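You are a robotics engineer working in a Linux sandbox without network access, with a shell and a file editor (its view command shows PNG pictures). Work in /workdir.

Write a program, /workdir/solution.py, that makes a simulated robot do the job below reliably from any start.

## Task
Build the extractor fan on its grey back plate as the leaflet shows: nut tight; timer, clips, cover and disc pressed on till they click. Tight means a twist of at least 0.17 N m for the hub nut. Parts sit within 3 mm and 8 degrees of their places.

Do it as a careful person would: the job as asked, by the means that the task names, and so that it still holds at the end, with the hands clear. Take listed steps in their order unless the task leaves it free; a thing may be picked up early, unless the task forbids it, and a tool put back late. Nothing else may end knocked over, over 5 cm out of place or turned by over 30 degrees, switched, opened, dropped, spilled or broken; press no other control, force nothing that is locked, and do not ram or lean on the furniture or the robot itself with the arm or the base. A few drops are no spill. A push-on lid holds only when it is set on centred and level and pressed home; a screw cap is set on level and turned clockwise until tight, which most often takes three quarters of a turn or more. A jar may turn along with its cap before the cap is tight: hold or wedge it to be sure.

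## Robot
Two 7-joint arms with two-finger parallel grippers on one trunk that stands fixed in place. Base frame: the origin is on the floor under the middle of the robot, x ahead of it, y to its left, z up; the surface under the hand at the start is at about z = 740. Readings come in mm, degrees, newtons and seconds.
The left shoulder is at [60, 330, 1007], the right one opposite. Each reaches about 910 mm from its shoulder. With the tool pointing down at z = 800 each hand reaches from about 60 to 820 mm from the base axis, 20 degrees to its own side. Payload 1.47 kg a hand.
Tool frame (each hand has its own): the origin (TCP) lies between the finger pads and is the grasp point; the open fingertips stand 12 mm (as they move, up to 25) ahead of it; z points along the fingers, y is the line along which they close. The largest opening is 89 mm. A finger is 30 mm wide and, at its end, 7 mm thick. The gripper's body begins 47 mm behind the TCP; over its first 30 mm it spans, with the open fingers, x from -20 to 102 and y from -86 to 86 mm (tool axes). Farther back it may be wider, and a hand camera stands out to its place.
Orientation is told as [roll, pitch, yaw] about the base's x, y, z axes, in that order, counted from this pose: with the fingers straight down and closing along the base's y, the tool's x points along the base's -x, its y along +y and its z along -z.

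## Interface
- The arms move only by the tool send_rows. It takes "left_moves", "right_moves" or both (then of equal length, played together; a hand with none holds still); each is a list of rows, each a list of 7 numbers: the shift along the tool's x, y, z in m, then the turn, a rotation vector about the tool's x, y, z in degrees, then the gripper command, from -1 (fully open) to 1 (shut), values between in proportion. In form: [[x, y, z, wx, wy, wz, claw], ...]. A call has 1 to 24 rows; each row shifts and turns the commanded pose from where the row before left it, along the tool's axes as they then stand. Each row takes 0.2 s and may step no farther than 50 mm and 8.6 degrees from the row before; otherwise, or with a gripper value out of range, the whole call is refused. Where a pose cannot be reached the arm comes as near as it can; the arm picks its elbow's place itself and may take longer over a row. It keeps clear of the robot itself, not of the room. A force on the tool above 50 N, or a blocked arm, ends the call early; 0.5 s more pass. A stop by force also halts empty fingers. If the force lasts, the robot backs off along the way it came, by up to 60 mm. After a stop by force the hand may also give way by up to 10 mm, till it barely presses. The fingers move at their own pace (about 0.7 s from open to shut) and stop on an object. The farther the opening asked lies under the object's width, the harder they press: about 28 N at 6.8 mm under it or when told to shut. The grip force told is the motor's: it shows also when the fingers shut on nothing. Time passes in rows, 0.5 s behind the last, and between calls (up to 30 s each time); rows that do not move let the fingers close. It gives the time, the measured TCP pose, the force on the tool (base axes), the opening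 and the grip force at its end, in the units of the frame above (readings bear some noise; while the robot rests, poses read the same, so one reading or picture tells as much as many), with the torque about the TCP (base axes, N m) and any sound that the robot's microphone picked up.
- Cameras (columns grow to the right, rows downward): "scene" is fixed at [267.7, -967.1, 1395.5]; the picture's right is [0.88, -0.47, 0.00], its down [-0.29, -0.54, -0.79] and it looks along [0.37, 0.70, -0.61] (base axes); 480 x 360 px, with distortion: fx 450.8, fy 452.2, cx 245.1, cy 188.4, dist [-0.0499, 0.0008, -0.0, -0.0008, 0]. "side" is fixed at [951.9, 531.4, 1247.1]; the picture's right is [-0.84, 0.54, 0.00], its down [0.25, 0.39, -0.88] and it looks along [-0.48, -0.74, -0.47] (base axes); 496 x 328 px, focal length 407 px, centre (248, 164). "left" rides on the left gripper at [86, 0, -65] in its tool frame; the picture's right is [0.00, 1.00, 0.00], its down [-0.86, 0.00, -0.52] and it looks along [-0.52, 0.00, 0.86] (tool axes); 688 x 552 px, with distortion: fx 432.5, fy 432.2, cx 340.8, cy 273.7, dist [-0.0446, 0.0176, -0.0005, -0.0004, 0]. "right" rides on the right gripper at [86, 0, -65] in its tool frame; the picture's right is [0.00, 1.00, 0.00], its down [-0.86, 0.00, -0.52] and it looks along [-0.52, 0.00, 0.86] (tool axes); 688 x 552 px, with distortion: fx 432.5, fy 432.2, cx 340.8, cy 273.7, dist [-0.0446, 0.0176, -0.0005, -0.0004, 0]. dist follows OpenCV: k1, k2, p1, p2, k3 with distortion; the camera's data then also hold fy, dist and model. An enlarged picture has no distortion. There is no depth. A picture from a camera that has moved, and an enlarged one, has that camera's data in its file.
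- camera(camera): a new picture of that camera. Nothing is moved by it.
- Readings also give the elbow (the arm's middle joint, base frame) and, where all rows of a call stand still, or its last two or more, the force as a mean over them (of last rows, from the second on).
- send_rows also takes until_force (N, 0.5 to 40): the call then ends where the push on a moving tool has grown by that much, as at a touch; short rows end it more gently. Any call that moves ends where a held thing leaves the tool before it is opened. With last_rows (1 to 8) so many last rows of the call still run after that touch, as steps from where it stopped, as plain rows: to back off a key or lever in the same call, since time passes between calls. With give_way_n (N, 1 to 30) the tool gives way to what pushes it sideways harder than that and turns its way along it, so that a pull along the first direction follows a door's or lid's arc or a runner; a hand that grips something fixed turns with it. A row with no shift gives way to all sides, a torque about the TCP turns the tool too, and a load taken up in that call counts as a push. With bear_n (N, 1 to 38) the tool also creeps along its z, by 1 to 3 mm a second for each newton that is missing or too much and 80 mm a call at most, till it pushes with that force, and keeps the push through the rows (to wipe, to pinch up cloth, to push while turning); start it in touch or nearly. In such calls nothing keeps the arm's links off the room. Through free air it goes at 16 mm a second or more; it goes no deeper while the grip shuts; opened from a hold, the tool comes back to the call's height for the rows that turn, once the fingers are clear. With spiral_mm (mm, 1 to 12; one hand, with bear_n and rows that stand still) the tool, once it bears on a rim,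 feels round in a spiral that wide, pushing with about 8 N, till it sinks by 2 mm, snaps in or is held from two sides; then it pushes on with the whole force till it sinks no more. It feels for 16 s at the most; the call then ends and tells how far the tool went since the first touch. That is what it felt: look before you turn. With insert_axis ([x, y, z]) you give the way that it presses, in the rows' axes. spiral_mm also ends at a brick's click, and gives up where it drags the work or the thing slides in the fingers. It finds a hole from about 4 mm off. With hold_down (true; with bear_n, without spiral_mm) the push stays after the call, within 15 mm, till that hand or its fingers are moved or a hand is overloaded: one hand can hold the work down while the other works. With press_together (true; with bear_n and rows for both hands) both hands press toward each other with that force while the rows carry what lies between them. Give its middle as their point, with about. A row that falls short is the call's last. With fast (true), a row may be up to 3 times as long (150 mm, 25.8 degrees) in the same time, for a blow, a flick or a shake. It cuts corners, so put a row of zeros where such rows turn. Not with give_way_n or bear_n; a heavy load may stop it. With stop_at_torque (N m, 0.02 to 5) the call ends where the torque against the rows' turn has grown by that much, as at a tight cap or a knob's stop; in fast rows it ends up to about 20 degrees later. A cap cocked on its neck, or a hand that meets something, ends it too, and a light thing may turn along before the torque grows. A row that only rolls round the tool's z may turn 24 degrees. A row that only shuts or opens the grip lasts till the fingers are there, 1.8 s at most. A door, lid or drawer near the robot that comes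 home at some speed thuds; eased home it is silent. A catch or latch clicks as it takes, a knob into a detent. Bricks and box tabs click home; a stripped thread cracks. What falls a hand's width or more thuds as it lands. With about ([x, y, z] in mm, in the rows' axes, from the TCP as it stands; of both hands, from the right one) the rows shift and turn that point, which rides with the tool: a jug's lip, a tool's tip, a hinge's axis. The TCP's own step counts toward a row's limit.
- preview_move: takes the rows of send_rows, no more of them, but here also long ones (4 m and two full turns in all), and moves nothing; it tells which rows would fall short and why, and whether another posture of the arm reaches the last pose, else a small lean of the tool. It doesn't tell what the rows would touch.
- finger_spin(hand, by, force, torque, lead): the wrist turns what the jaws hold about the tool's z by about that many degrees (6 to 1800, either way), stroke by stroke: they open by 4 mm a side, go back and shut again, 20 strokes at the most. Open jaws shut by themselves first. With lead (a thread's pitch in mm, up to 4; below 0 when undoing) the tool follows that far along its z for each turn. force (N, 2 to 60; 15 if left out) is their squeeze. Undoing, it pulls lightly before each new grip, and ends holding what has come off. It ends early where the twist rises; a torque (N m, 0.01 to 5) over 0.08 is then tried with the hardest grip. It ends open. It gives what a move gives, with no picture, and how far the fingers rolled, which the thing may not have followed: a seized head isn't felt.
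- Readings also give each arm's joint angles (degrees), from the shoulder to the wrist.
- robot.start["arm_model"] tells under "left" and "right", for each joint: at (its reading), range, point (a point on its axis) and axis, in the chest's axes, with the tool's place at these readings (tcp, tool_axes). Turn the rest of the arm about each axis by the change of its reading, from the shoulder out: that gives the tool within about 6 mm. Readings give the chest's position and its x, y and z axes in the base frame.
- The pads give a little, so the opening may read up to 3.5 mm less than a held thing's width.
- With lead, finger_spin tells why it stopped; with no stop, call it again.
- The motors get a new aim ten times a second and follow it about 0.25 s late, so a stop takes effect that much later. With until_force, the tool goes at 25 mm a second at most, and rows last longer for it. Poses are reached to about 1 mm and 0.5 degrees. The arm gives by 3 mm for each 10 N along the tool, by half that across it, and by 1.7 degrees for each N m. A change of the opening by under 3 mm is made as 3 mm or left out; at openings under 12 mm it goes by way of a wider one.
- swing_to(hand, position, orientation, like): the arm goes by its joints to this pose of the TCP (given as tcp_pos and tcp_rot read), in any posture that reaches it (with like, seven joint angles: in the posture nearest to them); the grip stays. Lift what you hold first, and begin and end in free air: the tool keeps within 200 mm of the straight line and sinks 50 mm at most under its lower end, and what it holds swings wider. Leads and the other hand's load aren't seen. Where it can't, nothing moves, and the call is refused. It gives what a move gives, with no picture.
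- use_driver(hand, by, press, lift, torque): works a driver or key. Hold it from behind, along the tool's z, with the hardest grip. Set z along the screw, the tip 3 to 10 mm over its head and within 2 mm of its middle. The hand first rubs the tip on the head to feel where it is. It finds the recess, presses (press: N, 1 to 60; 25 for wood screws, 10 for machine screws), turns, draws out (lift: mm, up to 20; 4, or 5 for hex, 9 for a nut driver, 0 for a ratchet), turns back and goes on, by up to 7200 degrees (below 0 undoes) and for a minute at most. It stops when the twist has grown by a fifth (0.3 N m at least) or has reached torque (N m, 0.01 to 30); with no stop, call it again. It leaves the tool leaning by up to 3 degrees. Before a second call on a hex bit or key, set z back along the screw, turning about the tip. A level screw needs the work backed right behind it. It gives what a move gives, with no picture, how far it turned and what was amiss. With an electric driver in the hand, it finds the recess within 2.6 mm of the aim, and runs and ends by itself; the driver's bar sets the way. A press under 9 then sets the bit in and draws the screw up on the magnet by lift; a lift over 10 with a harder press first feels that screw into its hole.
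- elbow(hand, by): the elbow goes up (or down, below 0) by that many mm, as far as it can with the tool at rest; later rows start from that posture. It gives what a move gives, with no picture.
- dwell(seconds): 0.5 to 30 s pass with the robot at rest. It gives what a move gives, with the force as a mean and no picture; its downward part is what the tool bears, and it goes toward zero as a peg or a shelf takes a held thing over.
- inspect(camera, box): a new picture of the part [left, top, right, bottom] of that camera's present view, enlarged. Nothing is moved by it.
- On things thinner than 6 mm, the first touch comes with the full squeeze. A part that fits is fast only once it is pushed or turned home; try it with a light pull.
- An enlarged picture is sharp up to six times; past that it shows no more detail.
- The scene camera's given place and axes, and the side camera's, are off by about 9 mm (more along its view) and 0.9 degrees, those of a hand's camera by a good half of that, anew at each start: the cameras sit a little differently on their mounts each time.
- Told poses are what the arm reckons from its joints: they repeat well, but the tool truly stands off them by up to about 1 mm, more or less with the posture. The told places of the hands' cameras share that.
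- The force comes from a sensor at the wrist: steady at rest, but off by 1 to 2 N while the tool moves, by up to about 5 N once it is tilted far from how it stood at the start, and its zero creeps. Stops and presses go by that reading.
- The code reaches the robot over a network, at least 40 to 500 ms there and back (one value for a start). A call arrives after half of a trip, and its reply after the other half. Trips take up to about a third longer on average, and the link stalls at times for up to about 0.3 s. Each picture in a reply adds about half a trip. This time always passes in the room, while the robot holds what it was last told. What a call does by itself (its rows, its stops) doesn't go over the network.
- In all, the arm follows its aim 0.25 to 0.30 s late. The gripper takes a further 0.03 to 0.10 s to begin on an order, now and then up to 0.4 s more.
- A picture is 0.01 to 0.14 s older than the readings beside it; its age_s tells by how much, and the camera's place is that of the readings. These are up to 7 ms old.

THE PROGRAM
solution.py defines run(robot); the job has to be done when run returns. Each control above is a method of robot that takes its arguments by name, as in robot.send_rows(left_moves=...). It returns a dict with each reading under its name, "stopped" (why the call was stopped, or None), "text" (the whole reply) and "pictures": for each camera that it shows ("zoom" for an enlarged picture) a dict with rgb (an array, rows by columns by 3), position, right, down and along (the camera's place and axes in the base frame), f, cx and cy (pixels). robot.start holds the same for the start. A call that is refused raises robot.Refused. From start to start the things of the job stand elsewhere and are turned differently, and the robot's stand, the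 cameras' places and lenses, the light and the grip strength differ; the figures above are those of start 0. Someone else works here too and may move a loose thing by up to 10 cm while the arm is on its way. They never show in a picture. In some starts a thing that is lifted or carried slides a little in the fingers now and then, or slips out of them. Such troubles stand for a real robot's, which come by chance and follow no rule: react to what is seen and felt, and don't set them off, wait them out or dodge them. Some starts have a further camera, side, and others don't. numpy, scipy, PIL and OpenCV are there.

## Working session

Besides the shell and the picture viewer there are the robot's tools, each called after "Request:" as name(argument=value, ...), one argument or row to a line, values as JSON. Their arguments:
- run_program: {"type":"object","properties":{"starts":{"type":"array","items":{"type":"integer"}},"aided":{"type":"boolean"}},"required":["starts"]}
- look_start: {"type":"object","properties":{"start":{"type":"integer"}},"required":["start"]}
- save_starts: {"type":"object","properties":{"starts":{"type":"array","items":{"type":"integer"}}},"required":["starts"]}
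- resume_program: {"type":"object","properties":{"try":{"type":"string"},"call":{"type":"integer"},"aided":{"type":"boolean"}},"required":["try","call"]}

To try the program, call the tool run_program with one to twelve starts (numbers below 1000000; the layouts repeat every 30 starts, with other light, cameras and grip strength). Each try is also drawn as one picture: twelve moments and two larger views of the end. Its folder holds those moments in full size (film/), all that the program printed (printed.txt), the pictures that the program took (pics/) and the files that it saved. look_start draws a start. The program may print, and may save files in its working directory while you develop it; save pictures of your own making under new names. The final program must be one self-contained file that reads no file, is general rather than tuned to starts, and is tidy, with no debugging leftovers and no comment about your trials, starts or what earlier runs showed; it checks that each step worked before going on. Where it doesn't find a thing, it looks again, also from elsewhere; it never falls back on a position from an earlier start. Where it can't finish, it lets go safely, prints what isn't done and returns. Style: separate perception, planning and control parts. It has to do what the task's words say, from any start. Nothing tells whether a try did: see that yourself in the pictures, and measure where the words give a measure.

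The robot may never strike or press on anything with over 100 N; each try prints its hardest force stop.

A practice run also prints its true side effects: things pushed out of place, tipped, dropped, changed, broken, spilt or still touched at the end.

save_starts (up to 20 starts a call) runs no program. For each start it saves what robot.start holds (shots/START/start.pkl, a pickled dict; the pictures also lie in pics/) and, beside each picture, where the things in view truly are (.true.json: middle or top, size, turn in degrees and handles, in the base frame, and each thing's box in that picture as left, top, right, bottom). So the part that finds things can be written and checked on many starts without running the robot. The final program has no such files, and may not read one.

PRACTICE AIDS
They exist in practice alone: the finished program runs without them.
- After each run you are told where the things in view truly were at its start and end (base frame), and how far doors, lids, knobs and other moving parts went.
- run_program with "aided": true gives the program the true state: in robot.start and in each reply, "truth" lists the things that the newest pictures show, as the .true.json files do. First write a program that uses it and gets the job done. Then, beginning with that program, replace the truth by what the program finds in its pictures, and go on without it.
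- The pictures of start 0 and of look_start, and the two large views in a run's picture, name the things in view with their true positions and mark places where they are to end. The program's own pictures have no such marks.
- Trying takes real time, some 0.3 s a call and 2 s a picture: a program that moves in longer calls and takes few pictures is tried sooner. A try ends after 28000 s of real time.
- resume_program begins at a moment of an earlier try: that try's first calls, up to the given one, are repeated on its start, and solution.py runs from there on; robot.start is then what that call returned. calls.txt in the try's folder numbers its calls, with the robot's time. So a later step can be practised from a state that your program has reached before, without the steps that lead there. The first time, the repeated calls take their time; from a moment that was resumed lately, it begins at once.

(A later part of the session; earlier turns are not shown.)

Request:
run_program(
  starts=[2,5,7,9,11,13],
)

```text
start 2: the program ran to its end; ended at 710 s after 460 calls; force stops 0; side effects: none; picture: runs/028_start2/film.png
truly, at the start (base frame, mm): fan back plate middle [467.0, -213.0, 755.0], turned 4.0 degrees; motor mount middle [585.0, 137.0, 745.0], turned -56.0 degrees; motor mount middle [499.0, 226.0, 745.0], turned 22.0 degrees; motor mount middle [521.0, -76.0, 745.0], turned 98.0 degrees; fan motor middle [583.0, 21.0, 773.0], turned 148.0 degrees; impeller middle [485.0, 316.0, 753.0], turned 165.0 degrees; draught shutter middle [298.0, 217.0, 750.0], turned 35.0 degrees; capacitor middle [481.0, -60.0, 760.0], turned 122.0 degrees; push clip middle [421.0, 55.0, 747.0], turned -82.0 degrees; push clip middle [557.0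, -70.0, 747.0], turned -123.0 degrees; push clip middle [321.0, 153.0, 747.0], turned -100.0 degrees; hub nut middle [393.0, 123.0, 746.0], turned -19.0 degrees; timer module middle [645.0, 183.0, 752.0], turned -168.0 degrees; grille cover middle [609.0, -530.0, 791.0], turned 102.0 degrees; trim disc middle [408.0, -429.0, 749.0], turned 99.0 degrees; leaflet middle [783.0, -41.0, 873.0], turned -92.0 degrees
truly, at the end (base frame, mm): fan back plate middle [460.0, -213.0, 755.0], turned 3.0 degrees; motor mount middle [438.0, -180.0, 749.0], turned -77.0 degrees; motor mount middle [442.0, -250.0, 749.0], turned -81.0 degrees; fan motor middle [454.0, -205.0, 788.0], turned 122.0 degrees; impeller middle [460.0, -213.0, 796.0], turned 106.0 degrees; draught shutter middle [398.0, -217.0, 754.0], turned 4.0 degrees; capacitor middle [525.0, -160.0, 764.0], turned 110.0 degrees; hub nut middle [460.0, -213.0, 816.0], turned -67.0 degrees; timer module middle [532.0, -255.0, 756.0], turned -177.0 degrees; grille cover middle [460.0, -213.0, 795.0], turned -177.0 degrees; trim disc middle [460.0, -213.0, 840.0], turned 148.0 degrees

start 5: the program ran to its end; ended at 997 s after 540 calls; force stops 2, the hardest at 51 N; side effects: none; picture: runs/028_start5/film.png
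truly, at the start (base frame, mm): fan back plate middle [367.0, -250.0, 755.0], turned -1.0 degrees; motor mount middle [375.0, -379.0, 745.0], turned -165.0 degrees; motor mount middle [555.0, -220.0, 745.0], turned 148.0 degrees; motor mount middle [562.0, -273.0, 745.0], turned -23.0 degrees; fan motor middle [461.0, -39.0, 773.0], turned -62.0 degrees; impeller middle [504.0, 166.0, 753.0], turned 46.0 degrees; draught shutter middle [540.0, -140.0, 750.0], turned 56.0 degrees; capacitor middle [335.0, 165.0, 760.0], turned 94.0 degrees; push clip middle [647.0, -119.0, 747.0], turned -32.0 degrees; push clip middle [568.0, -44.0, 747.0], turned 61.0 degrees; push clip middle [396.0, 108.0, 747.0], turned -108.0 degrees; hub nut middle [233.0, -89.0, 746.0], turned -68.0 degrees; timer module middle [330.0, 91.0, 752.0], turned 28.0 degrees; grille cover middle [584.0, -479.0, 791.0], turned -93.0 degrees; trim disc middle [370.0, -474.0, 749.0], turned 96.0 degrees; leaflet middle [777.0, -125.0, 873.0], turned -89.0 degrees
truly, at the end (base frame, mm): fan back plate middle [386.0, -254.0, 755.0], turned -1.0 degrees; motor mount middle [434.0, -263.0, 749.0], turned -160.0 degrees; motor mount middle [367.0, -218.0, 749.0], turned 165.0 degrees; motor mount middle [364.0, -287.0, 749.0], turned -101.0 degrees; fan motor middle [381.0, -262.0, 788.0], turned -121.0 degrees; impeller middle [504.0, 166.0, 753.0], turned 46.0 degrees; draught shutter middle [325.0, -252.0, 754.0], turned -1.0 degrees; capacitor middle [455.0, -205.0, 764.0], turned 62.0 degrees; push clip middle [367.0, -218.0, 766.0], turned -49.0 degrees; push clip middle [426.0, -254.0, 766.0], turned 15.0 degrees; push clip middle [389.0, -149.0, 747.0], turned 1.0 degrees; hub nut middle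 [233.0, -89.0, 746.0], turned -68.0 degrees; timer module middle [455.0, -300.0, 756.0], turned -2.0 degrees; grille cover middle [584.0, -479.0, 791.0], turned -93.0 degrees; trim disc middle [370.0, -474.0, 749.0], turned 96.0 degrees
Stopped: the clip does not go into its place.
Not done: clip, impeller, nut, cover, disc

start 7: the program ran to its end; ended at 848 s after 435 calls; force stops 0; side effects: none; picture: runs/028_start7/film.png
truly, at the start (base frame, mm): fan back plate middle [557.0, -284.0, 755.0], turned 172.0 degrees; motor mount middle [268.0, 248.0, 745.0], turned -137.0 degrees; motor mount middle [468.0, -149.0, 745.0], turned 152.0 degrees; motor mount middle [424.0, 60.0, 745.0], turned -46.0 degrees; fan motor middle [357.0, -241.0, 773.0], turned -176.0 degrees; impeller middle [451.0, -47.0, 753.0], turned 74.0 degrees; draught shutter middle [263.0, -175.0, 750.0], turned 173.0 degrees; capacitor middle [358.0, -123.0, 760.0], turned -159.0 degrees; push clip middle [265.0, -241.0, 747.0], turned 35.0 degrees; push clip middle [460.0, 175.0, 747.0], turned -47.0 degrees; push clip middle [384.0, 233.0, 747.0], turned -73.0 degrees; hub nut middle [299.0, -92.0, 746.0], turned -177.0 degrees; timer module middle [448.0, 239.0, 752.0], turned -10.0 degrees; grille cover middle [444.0, -557.0, 791.0], turned -65.0 degrees; trim disc middle [353.0, -365.0, 749.0], turned -166.0 degrees
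truly, at the end (base frame, mm): fan back plate middle [554.0, -283.0, 755.0], turned 172.0 degrees; motor mount middle [514.0, -278.0, 749.0], turned 39.0 degrees; fan motor middle [544.0, -282.0, 788.0], turned 171.0 degrees; impeller middle [554.0, -283.0, 796.0], turned 34.0 degrees; draught shutter middle [616.0, -292.0, 754.0], turned 172.0 degrees; capacitor middle [479.0, -324.0, 764.0], turned 163.0 degrees; push clip middle [514.0, -278.0, 766.0], turned -3.0 degrees; push clip middle [569.0, -321.0, 766.0], turned -160.0 degrees; push clip middle [578.0, -252.0, 766.0], turned -81.0 degrees; hub nut middle [554.0, -283.0, 816.0], turned 142.0 degrees; timer module middle [491.0, -229.0, 756.0], turned -8.0 degrees; grille cover middle [554.0, -283.0, 795.0], turned -8.0 degrees; trim disc middle [554.0, -283.0, 840.0], turned -128.0 degrees

start 9: the program ran to its end; ended at 789 s after 463 calls; force stops 1, the hardest at 50 N; side effects: none; picture: runs/028_start9/film.png
truly, at the start (base frame, mm): fan back plate middle [546.0, -156.0, 755.0], turned -107.0 degrees; motor mount middle [351.0, -84.0, 745.0], turned 26.0 degrees; motor mount middle [506.0, 256.0, 745.0], turned -70.0 degrees; motor mount middle [328.0, 82.0, 745.0], turned -155.0 degrees; fan motor middle [629.0, 142.0, 773.0], turned -8.0 degrees; impeller middle [355.0, 212.0, 753.0], turned 155.0 degrees; draught shutter middle [468.0, 132.0, 750.0], turned 123.0 degrees; capacitor middle [263.0, 41.0, 760.0], turned 156.0 degrees; push clip middle [509.0, 23.0, 747.0], turned 177.0 degrees; push clip middle [281.0, -214.0, 747.0], turned -179.0 degrees; push clip middle [400.0, -122.0, 747.0], turned -83.0 degrees; hub nut middle [464.0, 208.0, 746.0],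 turned 180.0 degrees; timer module middle [370.0, 28.0, 752.0], turned -64.0 degrees; grille cover middle [390.0, -484.0, 791.0], turned -53.0 degrees; trim disc middle [361.0, -194.0, 749.0], turned -95.0 degrees
truly, at the end (base frame, mm): fan back plate middle [541.0, -156.0, 755.0], turned -107.0 degrees; fan motor middle [551.0, -154.0, 788.0], turned 12.0 degrees; impeller middle [542.0, -155.0, 796.0], turned 121.0 degrees; draught shutter middle [561.0, -97.0, 754.0], turned 73.0 degrees; capacitor middle [570.0, -236.0, 764.0], turned 94.0 degrees; push clip middle [580.0, -147.0, 766.0], turned 130.0 degrees; push clip middle [514.0, -127.0, 766.0], turned 104.0 degrees; push clip middle [530.0, -194.0, 766.0], turned -55.0 degrees; hub nut middle [541.0, -156.0, 816.0], turned 143.0 degrees; timer module middle [478.0, -210.0, 756.0], turned -107.0 degrees; grille cover middle [541.0, -156.0, 795.0], turned 73.0 degrees; trim disc middle [541.0, -156.0, 840.0], turned -126.0 degrees

start 11: the program ran to its end; ended at 831 s after 449 calls; force stops 0; side effects: none; picture: runs/028_start11/film.png
truly, at the start (base frame, mm): fan back plate middle [495.0, -254.0, 755.0], turned -90.0 degrees; motor mount middle [314.0, 123.0, 745.0], turned -3.0 degrees; motor mount middle [318.0, -232.0, 745.0], turned -78.0 degrees; motor mount middle [595.0, -89.0, 745.0], turned -135.0 degrees; fan motor middle [669.0, -269.0, 773.0], turned 24.0 degrees; impeller middle [505.0, 104.0, 753.0], turned -47.0 degrees; draught shutter middle [432.0, -95.0, 750.0], turned -165.0 degrees; capacitor middle [658.0, -49.0, 760.0], turned -101.0 degrees; push clip middle [672.0, 118.0, 747.0], turned -150.0 degrees; push clip middle [313.0,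 -64.0, 747.0], turned -79.0 degrees; push clip middle [406.0, -7.0, 747.0], turned -112.0 degrees; hub nut middle [357.0, 90.0, 746.0], turned 33.0 degrees; timer module middle [378.0, 177.0, 752.0], turned -3.0 degrees; grille cover middle [566.0, -519.0, 791.0], turned 147.0 degrees; trim disc middle [327.0, -343.0, 749.0], turned -177.0 degrees
truly, at the end (base frame, mm): fan back plate middle [492.0, -253.0, 755.0], turned -91.0 degrees; fan motor middle [483.0, -248.0, 788.0], turned 147.0 degrees; impeller middle [491.0, -255.0, 796.0], turned -98.0 degrees; draught shutter middle [493.0, -191.0, 754.0], turned -91.0 degrees; capacitor middle [541.0, -323.0, 764.0], turned -133.0 degrees; push clip middle [458.0, -233.0, 766.0], turned 103.0 degrees; push clip middle [491.0, -293.0, 766.0], turned -69.0 degrees; hub nut middle [492.0, -253.0, 816.0], turned -36.0 degrees; timer module middle [445.0, -322.0, 756.0], turned -92.0 degrees; grille cover middle [492.0, -253.0, 795.0], turned 89.0 degrees; trim disc middle [492.0, -253.0, 840.0], turned -134.0 degrees

start 13: the program ran to its end; ended at 346 s after 181 calls; force stops 0; side effects: none; picture: runs/028_start13/film.png
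truly, at the start (base frame, mm): fan back plate middle [351.0, -233.0, 755.0], turned 91.0 degrees; motor mount middle [427.0, -366.0, 745.0], turned -5.0 degrees; motor mount middle [521.0, -48.0, 745.0], turned -33.0 degrees; motor mount middle [469.0, -218.0, 745.0], turned 69.0 degrees; fan motor middle [624.0, 17.0, 773.0], turned -85.0 degrees; impeller middle [610.0, 172.0, 753.0], turned -120.0 degrees; draught shutter middle [367.0, 322.0, 750.0], turned 45.0 degrees; capacitor middle [406.0, 4.0, 760.0], turned -17.0 degrees; push clip middle [280.0, 12.0, 747.0], turned -90.0 degrees; push clip middle [444.0, -63.0, 747.0], turned -12.0 degrees; push clip middle [586.0, -120.0, 747.0], turned -64.0 degrees; hub nut middle [455.0, 64.0, 746.0], turned 85.0 degrees; timer module middle [394.0, 226.0, 752.0], turned 178.0 degrees; grille cover middle [564.0, -412.0, 791.0], turned 92.0 degrees; trim disc middle [374.0, -435.0, 749.0], turned -60.0 degrees
truly, at the end (base frame, mm): fan back plate middle [351.0, -232.0, 755.0], turned 91.0 degrees; motor mount middle [427.0, -366.0, 745.0], turned -5.0 degrees; motor mount middle [521.0, -48.0, 745.0], turned -33.0 degrees; motor mount middle [355.0, -190.0, 770.0], turned 104.0 degrees; fan motor middle [624.0, 17.0, 773.0], turned -85.0 degrees; impeller middle [610.0, 172.0, 753.0], turned -120.0 degrees; draught shutter middle [353.0, -294.0, 754.0], turned -89.0 degrees; capacitor middle [300.0, -165.0, 764.0], turned -31.0 degrees; push clip middle [280.0, 12.0, 747.0], turned -90.0 degrees; push clip middle [444.0, -63.0, 747.0], turned -12.0 degrees; push clip middle [586.0, -120.0, 747.0], turned -64.0 degrees; hub nut middle [455.0, 64.0, 746.0], turned 85.0 degrees; timer module middle [395.0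, -162.0, 756.0], turned 91.0 degrees; grille cover middle [564.0, -412.0, 791.0], turned 92.0 degrees; trim disc middle [374.0, -435.0, 749.0], turned -60.0 degrees
Stopped: the mount is nowhere to be seen.
Not done: mount, mount, mount, motor, clip, clip, clip, impeller, nut, cover, disc
```

```bash
cd /workdir; ls; cat sm.sh; ./sm.sh 028 | cut -c1-220 | head -150
```

```text
build.sh
dev
mont.py
pics
resume.sh
runs
shots
show.sh
sl.sh
sm.sh
solution.py
src
src_024
start0
tr.py
#!/bin/sh
# sm.sh RUNPREFIX: short summary of logs
for d in /workdir/runs/$1*; do echo "## $d $(cat $d/printed.txt | head -3 | tr '\n' ' ')"; python3 - $d/log.txt <<'P'
import sys,re
out=[];cur=''
for l in open(sys.argv[1]):
    l=re.sub(r'\s+',' ',l).replace('[ ','[').strip(); w=l.split(' ')
    num=lambda: [float(x) for x in re.findall(r'-?\d+\.?\d*',l)]
    if l.startswith('====='): out.append(cur); cur=w[1][:5]+':'
    elif l.startswith('TROUBLE'): cur+=' !!'+l[8:70]+'!!'
    elif l.startswith('fetch'): cur+=' fetch-'+w[1]+'-t%d'%num()[6]
    elif l.startswith('moved'): cur+=' MOVED'
    elif l.startswith('held'):
        n=num()
        if n[6]<.5 or max(map(abs,n[:3]))>1.2 or max(map(abs,n[3:6]))>1.2: cur+=' held'+str(n)
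    elif l.startswith('refit'):
        n=num()
        if n[6]<.47: cur+=' refit-%s%.2f'%(w[1][:4],n[6])
    elif l.startswith('down'): cur+=' d%.1f'%num()[2]
    elif l.startswith('pushed'): cur+=' p%.1f'%num()[0]
    elif l.startswith('seated'): cur+='' if num()[6]>.55 else ' seated%.2f'%num()[6]
    elif l.startswith('twists'): cur+=' T%.2f'%num()[-1]
    elif l.startswith('stroke'): last=w[2]; cur=re.sub(r' turned\S+','',cur)+' turned'+w[2]
    elif l.startswith('calibrate'): cur+=' cal%s'%w[2]
    elif l.startswith('found'): cur+='' if num()[6]>.42 else ' weak-'+w[1]+str(num()[6])
    elif l.startswith('.'):
        if 'heard' in l: cur+=' '+l.split('heard: ')[1][:25]+'@%.0f'%float(re.search(r'F \[\S+ \S+ ([^\] ]+)',l).group(1))
        if 'left the tool' in l: cur+=' LEFT'
        elif 'stopped' in l and 'as much as' not in l and 'torque grew' not in l: cur+=' STOP('+l.split('stopped')[1][:80]+')'
out.append(cur); print(' | '.join(out))
P
done
## /workdir/runs/028_start11 
 cal0.96 cal0.98 | capac: d12.3 d-0.6 | timer: d6.3 d5.0 snap@22 p-0.4 | shutt: refit-shut0.03 MOVED !!the shutter has been moved!! | shutt: d-0.1 | mount: d21.4 | mount: d24.2 | mount: d-0.1 | motor: d0.2 refit-back0.45
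## /workdir/runs/028_start13 Stopped: the mount is nowhere to be seen. Not done: mount, mount, mount, motor, clip, clip, clip, impeller, nut, cover, disc 
 cal0.99 cal0.97 | capac: d0.1 | timer: d5.4 snap@18 p0.1 | shutt: fetch-left-t0 d-0.1 | mount: held[-3.03, -0.08, 2.51, -0.07, -0.04, 0.0, 0.75] d23.5 seated0.31 p21.4 !!the mount is not on its seat!!
## /workdir/runs/028_start2 
 cal0.99 cal0.98 | capac: d0.3 | timer: fetch-left-t0 d6.0 d5.5 snap@26 p-0.8 | shutt: d-0.5 | mount: d-0.4 | mount: d21.4 | mount: d22.1 | motor: d0.3 | clip: d1.7 snap@16 p-0.8 | clip: d1.9 snap@20 p-1.5 | clip: d1.5 s
## /workdir/runs/028_start5 Stopped: the clip does not go into its place. Not done: clip, impeller, nut, cover, disc 
 cal0.98 cal0.99 | capac: d0.7 | timer: d6.9 d5.4 snap stops so far: 1, the@-0 STOP( in row 3 (right hand): the force on the tool passed its limit at 50 N (the read) p0.1 | shutt: d-0.7 | mount: LEFT !!the mount has slip
## /workdir/runs/028_start7 
 cal0.99 cal0.99 | capac: d11.9 d-0.9 | timer: d6.6 d5.6 snap@20 p-0.2 | shutt: d-0.3 | mount: d-0.2 | mount: d-0.0 | mount: d23.1 | motor: refit-back0.43 d0.1 | clip: d1.9 snap@21 p-1.1 | clip: d2.1 snap@30 p-1.4 | clip
## /workdir/runs/028_start9 
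 cal0.99 cal0.98 | capac: d-0.6 | timer: refit-back0.46 d5.8 snap stops so far: 1, the@1 STOP( in row 2 (right hand): the force on the tool passed its limit at 50 N (the read) p-0.2 | shutt: d-0.3 | mount: d21.8 | mount:
```

```bash
cd /workdir; wc -l src/*; cat src/6_job.py
```

```text
  217 src/1_geometry.py
  181 src/2_shapes.py
  378 src/3_percept.py
  220 src/4_plan.py
  164 src/5_control.py
  366 src/6_job.py
   52 src/9_dev.py
 1578 total
# ======================================================================================
# The job
# ======================================================================================

SURVEY_SPOTS = {'left': ((580, 0), (290, 0), (290, 300), (580, 300)),
                'right': ((580, -230), (290, -230), (290, -540), (580, -540))}
SURVEY_HEIGHT = 1085
TOUR_SHIFTS = ((0, 0, 0), (-50, 70, -20), (-20, -70, -20))
CAMERA_LEAN = 31         # with the hand pitched by this much its camera looks straight down
REST_SPOTS = {'left': (300, 400, 1060), 'right': (300, -440, 1060)}
STROKE = 120             # the wrist turns the nut this far to either side of the middle of its range
ATTEMPTS = 6


class Job:
    def __init__(self, robot):
        self.arms = {side: Arm(robot, side) for side in SHOULDERS}
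        self.things = []       # all that stands on the table or is in a hand
        self.work = None       # the plate, with what has been fitted on it
        self.done = []
        self.table = self.builder = None

    def others(self, *things):
        return [other for other in self.things if other not in things]

    # ---- moving about ----

    def travel(self, arm, target):
        for other in self.arms.values():
            if other is not arm or arm.wound and not arm.load:
                self.rest(other)
        self.go_over(arm, target)

    def go_over(self, arm, target):
        points = hand_points(round(max(arm.gap, arm.opening)))
        if arm.load:
            points = np.vstack([points, carry(arm.grip, arm.load.kind.shape.soles)])
        stopped = arm.follow(plan_route(arm.side, arm.tool, target, points, self.others(arm.load)))
        if stopped or norm(arm.tool[:3, 3] - target[:3, 3]) > 12:
            raise Trouble(f'the {arm.side} hand did not get there: {stopped}')

    def rest(self, arm):
        target = tool_pose(REST_SPOTS[arm.side], (0, 0, 180))
        if norm(arm.tool[:3, 3] - target[:3, 3]) > 30:
            self.go_over(arm, target)
        if arm.wound:
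            arm.swing(REST_SPOTS[arm.side])

    # ---- looking ----

    def tour(self, shift):
        """Views of the whole table, from both hands."""
        views = []
        for side, arm in self.arms.items():
            arm.set_gap(OPEN_GAP)
            for spot in SURVEY_SPOTS[side]:
                self.travel(arm, tool_pose(np.add((*spot, SURVEY_HEIGHT), shift), (0, CAMERA_LEAN, 180)))
                if not arm.calibrated:
                    arm.calibrate()
                views.append(arm.look())
        return views

    def survey(self):
        """Finds all things, going round again from other spots as long as one is missing."""
        for side in ('right', 'left'):
            self.arms[side].swing(REST_SPOTS[side])
        wanted = {kind: kind.count for kind in KINDS}
        for shift in TOUR_SHIFTS:
            views = self.tour(shift)
            self.table = self.table or Table(views)
            for thing in find_things(views, wanted, Table.REGION, self.things):
                log('found', thing.kind.name, six(thing.place), thing.score)  # DEV
                self.things.append(thing)
                wanted[thing.kind] -= 1
            keep('survey', views, self.things, [])  # DEV
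            wanted = {kind: count for kind, count in wanted.items() if count}
            if not wanted:
                break
        if PLATE in wanted:
            raise Stuck('the back plate is nowhere to be seen')
        self.work = next(thing for thing in self.things if thing.kind is PLATE)
        self.builder = self.arms[min(SHOULDERS, key=lambda side: norm(self.work.place[:3, 3] - SHOULDERS[side]))]

    def look_down(self, spot, height):
        """A view from straight above a spot, by the hand on its side."""
        arm = self.arms['left' if spot[1] > -60 and spot[1] > self.work.place[1, 3] + 150 else self.builder.side]
        offset = np.array(spot) - SHOULDERS[arm.side][:2]
        bearing = azimuth(arm.side, np.array(spot))
        position = SHOULDERS[arm.side][:2] + np.clip(norm(offset) - 40, 260, 560) * heading(bearing)
        arm.set_gap(OPEN_GAP)
        self.travel(arm, tool_pose((*position, height), (0, CAMERA_LEAN, bearing + 180)))
        return arm.look()

    def search(self, kind, spot, others):
        """Looks for a thing that has gone from a spot: from above it, from all round, then all over the table."""
        views = []
        for offset in ((0, 0), (0, 150), (0, -150), (-150, 0), (150, 0), None):
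            views += [self.look_down(spot + offset, 1010)] if offset else self.tour(TOUR_SHIFTS[0])
            region = spot + np.array([[-1], [1]]) * (160 if len(views) == 1 else 300) if offset else Table.REGION
            found = find_things(views, {kind: 1}, region, others)
            keep('search', views[-1:], found, others)  # DEV
            if found:
                return found[0]
        raise Stuck(f'the {kind.name} is nowhere to be seen')

    def relocate(self, thing, views):
        """Updates a thing's place from new views. Gives how far it has moved."""
        others = self.others(thing)
        seen = refit(thing, views, others, 7)
        log('refit', thing.kind.name, six(inv(thing.place) @ seen.place), seen.score)  # DEV
        keep('refit', views, [seen], others)  # DEV
        if seen.score < (0.4 if thing is self.work else 0.5):
            found = find_things(views[:1], {thing.kind: 1}, thing.place[:2, 3] + [[-130], [130]], others)
            if not found:
                thing.lost = True
                raise Trouble(f'the {thing.kind.name} is not where it was')
            seen = refit(found[0], views[:1], others, 1)
            log('moved', thing.kind.name, six(seen.place), seen.score)  # DEV
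        moved = apart(thing.place, seen.place) + abs(yaw_of(inv(thing.place) @ seen.place))
        thing.place = seen.place
        return moved

    # ---- taking and leaving ----

    def pick(self, thing, grasp):
        arm = self.arms[grasp.side]
        arm.set_gap(grasp.width + SPARE_GAP)
        self.travel(arm, raised(thing.place @ grasp.grip, LOOK_HEIGHT))
        view = arm.look()
        views = [view, arm.close_up(view, carry(thing.place, thing.kind.shape.points))]
        if self.relocate(thing, views) > 8:
            raise Trouble(f'the {thing.kind.name} has been moved')
        target = thing.place @ grasp.grip
        arm.settle(raised(target, thing.kind.face.top - HOLDS[thing.kind].tips + 18), 1.0)
        arm.go(target, 5, until_force=8)
        log('at grasp', six(inv(target) @ arm.tool))  # DEV
        if norm(arm.tool[:3, 3] - target[:3, 3]) > 2.5:
            arm.go(raised(target, LOOK_HEIGHT))
            raise Trouble(f'the fingers met something on the way to the {thing.kind.name}')
        arm.move_fingers(HOLDS[thing.kind].opening)
        if not arm.holding or abs(arm.gap - grasp.width + 1.5) > 3.5:
            arm.move_fingers(grasp.width + SPARE_GAP)
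            arm.go(raised(target, LOOK_HEIGHT))
            raise Trouble(f'the fingers missed the {thing.kind.name}')
        arm.load, arm.grip, arm.width, arm.origin = thing, inv(arm.tool) @ thing.place, grasp.width, thing.place
        arm.grip[1, 3] = 0
        arm.go(raised(arm.tool, 25), 10)

    def release(self, arm):
        arm.load = None
        arm.move_fingers(arm.width + RELEASE_GAP)
        arm.go(raised(arm.tool, LOOK_HEIGHT), 15)

    def put_down(self, arm, place):
        thing = arm.load
        self.travel(arm, raised(place, 20) @ inv(arm.grip))
        arm.go(raised(place, -4) @ inv(arm.grip), 4, until_force=4)
        self.release(arm)
        thing.place = upright(*thing.place[:2, 3], TABLE_Z, yaw_of(thing.place))

    def take(self, step):
        """Picks up a part for a step, by way of a handier spot if need be. Gives the grasp."""
        if not any(thing.kind is step.kind for thing in self.things):
            self.things.append(self.search(step.kind, self.work.place[:2, 3], self.things))
        thing = min((thing for thing in self.things if thing.kind is step.kind),
                    key=lambda thing: apart(thing.place, self.work.place))
        for _ in range(3):
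            grasp = plan_grasp(self.builder.side, thing, self.work.place @ step.seat, self.things)
            if grasp:
                if step.kind is COVER:
                    self.measure_plate(step, grasp)
                log('grasp', thing.kind.name, grasp.cost, six(inv(grasp.grip)), grasp.turn)  # DEV
                self.pick(thing, grasp)
                return grasp
            fetch, spot = plan_fetch(thing, self.builder.side, self.things, self.table)
            if not fetch:
                break
            log('fetch', fetch.side, six(thing.place @ fetch.grip), lean_of(fetch.grip), six(spot))  # DEV
            self.pick(thing, fetch)
            self.put_down(self.arms[fetch.side], spot @ upright(0, 0, 0, fetch.turn))
        raise Trouble(f'no hand can take the {thing.kind.name}')

    # ---- fitting ----

    def guided(self, step, views):
        """The plate's pose as the step's own base shows it."""
        self.relocate(self.work, views)
        place, support = fit_edges(base_of(step), self.work.place, views, (0.8, 0.8, 0.3, 0, 0, 0.4), (0.9, 0.6, 0.4),
                                   self.others(self.work))
        log('guide', six(inv(self.work.place) @ place), support)  # DEV
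        return place if support > 0.35 else self.work.place

    def measure_plate(self, step, grasp):
        """The cover will hide the plate, so the plate is looked at beforehand, from about the same posture."""
        tool = self.work.place @ step.seat @ upright(0, 0, 0, grasp.turn) @ grasp.grip
        self.builder.set_gap(OPEN_GAP)
        self.travel(self.builder, tool @ pose((30, 0, -55)))
        view = self.builder.look()
        self.work.place = self.guided(step, [view])

    def line_up(self, arm, step, turn):
        """Brings the held part over its seat and looks at both. Gives the seat."""
        thing, offset = arm.load, step.seat @ upright(0, 0, 0, turn)
        self.travel(arm, raised(self.work.place @ offset, step.entry + 17) @ inv(arm.grip))
        view = arm.look()
        soles = carry(thing.place, thing.kind.shape.soles)
        views = [view, arm.close_up(view, np.vstack([soles, soles + (0, 0, thing.kind.face.top), soles - (0, 0, 25)]))]
        held = refit_held(thing, views, (0, 0, HOLDS[thing.kind].tips + 4))
        log('held', thing.kind.name, six(inv(arm.tool) @ held.place @ inv(arm.grip)), held.score)  # DEV
        keep('held', views, [held], [])  # DEV
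        if held.score < 0.35:
            raise Trouble(f'the {thing.kind.name} sits askew in the fingers')
        arm.grip, thing.place = inv(arm.tool) @ held.place, held.place
        return (self.work.place if step.kind is COVER else self.guided(step, views)) @ offset

    def lower(self, arm, step, seat):
        """Lowers the held part till it bears on something. Gives whether it went in.

        Squeezed rubber grips its pin: it is only pushed well onto it, and slides down when it is let go.
        """
        thing = arm.load
        guided = thing.kind.shape.soles if thing.kind.period else [(0, 0, 0)]
        arm.settle(raised(seat, step.entry + 3) @ inv(arm.grip), 0.55, carry(arm.grip, guided))
        log('over seat', six(inv(seat) @ thing.place))  # DEV
        for force in (5,) if step.fixing == 'slide' else (5, 13):
            arm.go(raised(seat, step.rest - 4) @ inv(arm.grip), 3, until_force=force)
            log('down', six(inv(seat) @ thing.place))  # DEV
            height = thing.place[2, 3] - seat[2, 3]
            if height < min(step.caught, step.rest + 2):
                break
        if step.fixing == 'slide' and 2 < height < step.caught:
            arm.go(raised(arm.aim, -min(height, 12)), 3, straining=True)
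            log('slid', six(inv(seat) @ thing.place))  # DEV
        return height < step.caught

    def push_home(self, step, most):
        """Pushes on a part with the fingertips. Gives how high they found it to stand over its seat."""
        arm, target = self.builder, plan_push(self.builder.side, step, self.work.place)
        arm.set_gap(HOLDS[step.kind].straddle)
        arm.follow(plan_route(arm.side, arm.tool, raised(target, step.entry + 6), hand_points(20), []))
        arm.settle(raised(target, step.entry + 4), 1.0)
        if arm.go(raised(target, -5), 3, until_force=4):
            arm.press(most, step.entry + 3)
        height = arm.tool[2, 3] - target[2, 3]
        log('pushed', height, arm.clicked)  # DEV
        arm.go(raised(target, LOOK_HEIGHT), 15)
        return height

    def seated(self, step):
        """Whether a picture shows the part on its seat."""
        view = self.builder.look()
        self.relocate(self.work, [view])
        seat = self.work.place @ step.seat
        seen = refit(Thing(step.kind, seat), [view], [Thing(assembly(steps_before(step)), self.work.place)], 1)
        log('seated', six(inv(seat) @ seen.place), seen.score)  # DEV
        keep('seated', [view], [seen], [])  # DEV
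        return seen.score > 0.45 and norm(seen.place[:3, 3] - seat[:3, 3]) < 2

    def screw_down(self, arm, step):
        """Runs the nut down its thread, stroke by stroke, and tightens it. Gives whether it is tight."""
        level, turned, full = arm.aim[2, 3], 0.0, step.rest / PITCH * 360
        arm.load, twists = None, []
        for stroke in range(18):
            before = arm.roll
            if twists and twists[-1] > TIGHT / 2:
                seated = True
            else:
                arm.go(raised(arm.aim, -1.5), straining=True)
                seated = arm.turn(STROKE - before, 24 if turned < full - 500 else 8, stop_at_torque=0.08)
                turned += arm.roll - before
            log('stroke', stroke, turned)  # DEV
            if seated and arm.roll < STROKE - 30:
                twists.append(arm.twist_home(1.7 * TIGHT))
                log('twists', twists)  # DEV
                if len(twists) > 1 and (max(twists) > 1.3 * TIGHT or len(twists) > 3 and max(twists) > TIGHT):
                    return True
            arm.move_fingers(arm.width + RELEASE_GAP)
            arm.turn((0 if twists and twists[-1] > TIGHT / 2 else -STROKE) - arm.roll)
            arm.go(raised(arm.aim, level + 0.5 - min(turned, full) / 360 * PITCH - arm.aim[2, 3]))
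            arm.move_fingers(0)
        return False

    def fit(self, step, grasp):
        arm, thing = self.builder, self.builder.load
        for _ in range(3):
            seat = self.line_up(arm, step, grasp.turn)
            save_state(self, 'over' + step.kind.name)  # DEV
            arm.clicked = False
            if self.lower(arm, step, seat):
                break
        else:
            raise Trouble(f'the {thing.kind.name} does not go into its place')
        tight = step.fixing != 'screw' or self.screw_down(arm, step)
        self.release(arm)
        for _ in range(3):
            if step.fixing != 'click' or arm.clicked or self.push_home(step, MOST_PUSH) < -3:
                break
        if not tight:
            raise Stuck(f'the {thing.kind.name} does not get tight')
        if step.fixing == 'click' and not arm.clicked:
            thing.lost = True
            raise Trouble(f'the {thing.kind.name} does not click')
        self.things.remove(thing)
        self.note(self.done + [step])
        if not self.seated(step) and abs(self.push_home(step, 8)) > 2:
            self.note(steps_before(step))
            self.things.append(thing)
            thing.lost = True
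            raise Trouble(f'the {thing.kind.name} is not on its seat')

    def note(self, done):
        self.done, self.work.kind = done, assembly(done)

    # ---- the whole ----

    def put_back(self, arm):
        if arm.load:
            self.put_down(arm, arm.origin)

    def recover(self):
        """Gets the hands empty and the things' places known again."""
        for arm in self.arms.values():
            self.put_back(arm)
        for thing in self.things:
            if thing.lost:
                thing.place, thing.lost = self.search(thing.kind, thing.place[:2, 3], self.others(thing)).place, False

    def build(self):
        if not load_state(self):  # DEV
            self.survey()
        if 'experiment' in globals(): return experiment(self)  # DEV
        attempts = 0
        while len(self.done) < len(STEPS):
            step = STEPS[len(self.done)]
            try:
                self.recover()
                log('=====', step.kind.name)  # DEV
                save_state(self, len(self.done))  # DEV
                self.fit(step, self.take(step))
                attempts = 0
            except Trouble as trouble:
                log('TROUBLE', trouble)  # DEV
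                attempts += 1
                if attempts == ATTEMPTS:
                    raise Stuck(trouble) from trouble

    def withdraw(self):
        """Puts back what is still held and takes the hands away."""
        for action, arm in itertools.product((self.put_back, self.rest), self.arms.values()):
            try:
                action(arm)
            except Trouble as trouble:
                print(f'While leaving off: {trouble}.')


def run(robot):
    robot = Counted(robot)  # DEV
    job = Job(robot)
    try:
        job.build()
    except (Trouble, Stuck) as reason:
        print(f'Stopped: {reason}.')
        print('Not done:', ', '.join(step.kind.name for step in STEPS[len(job.done):]))
    job.withdraw()
```

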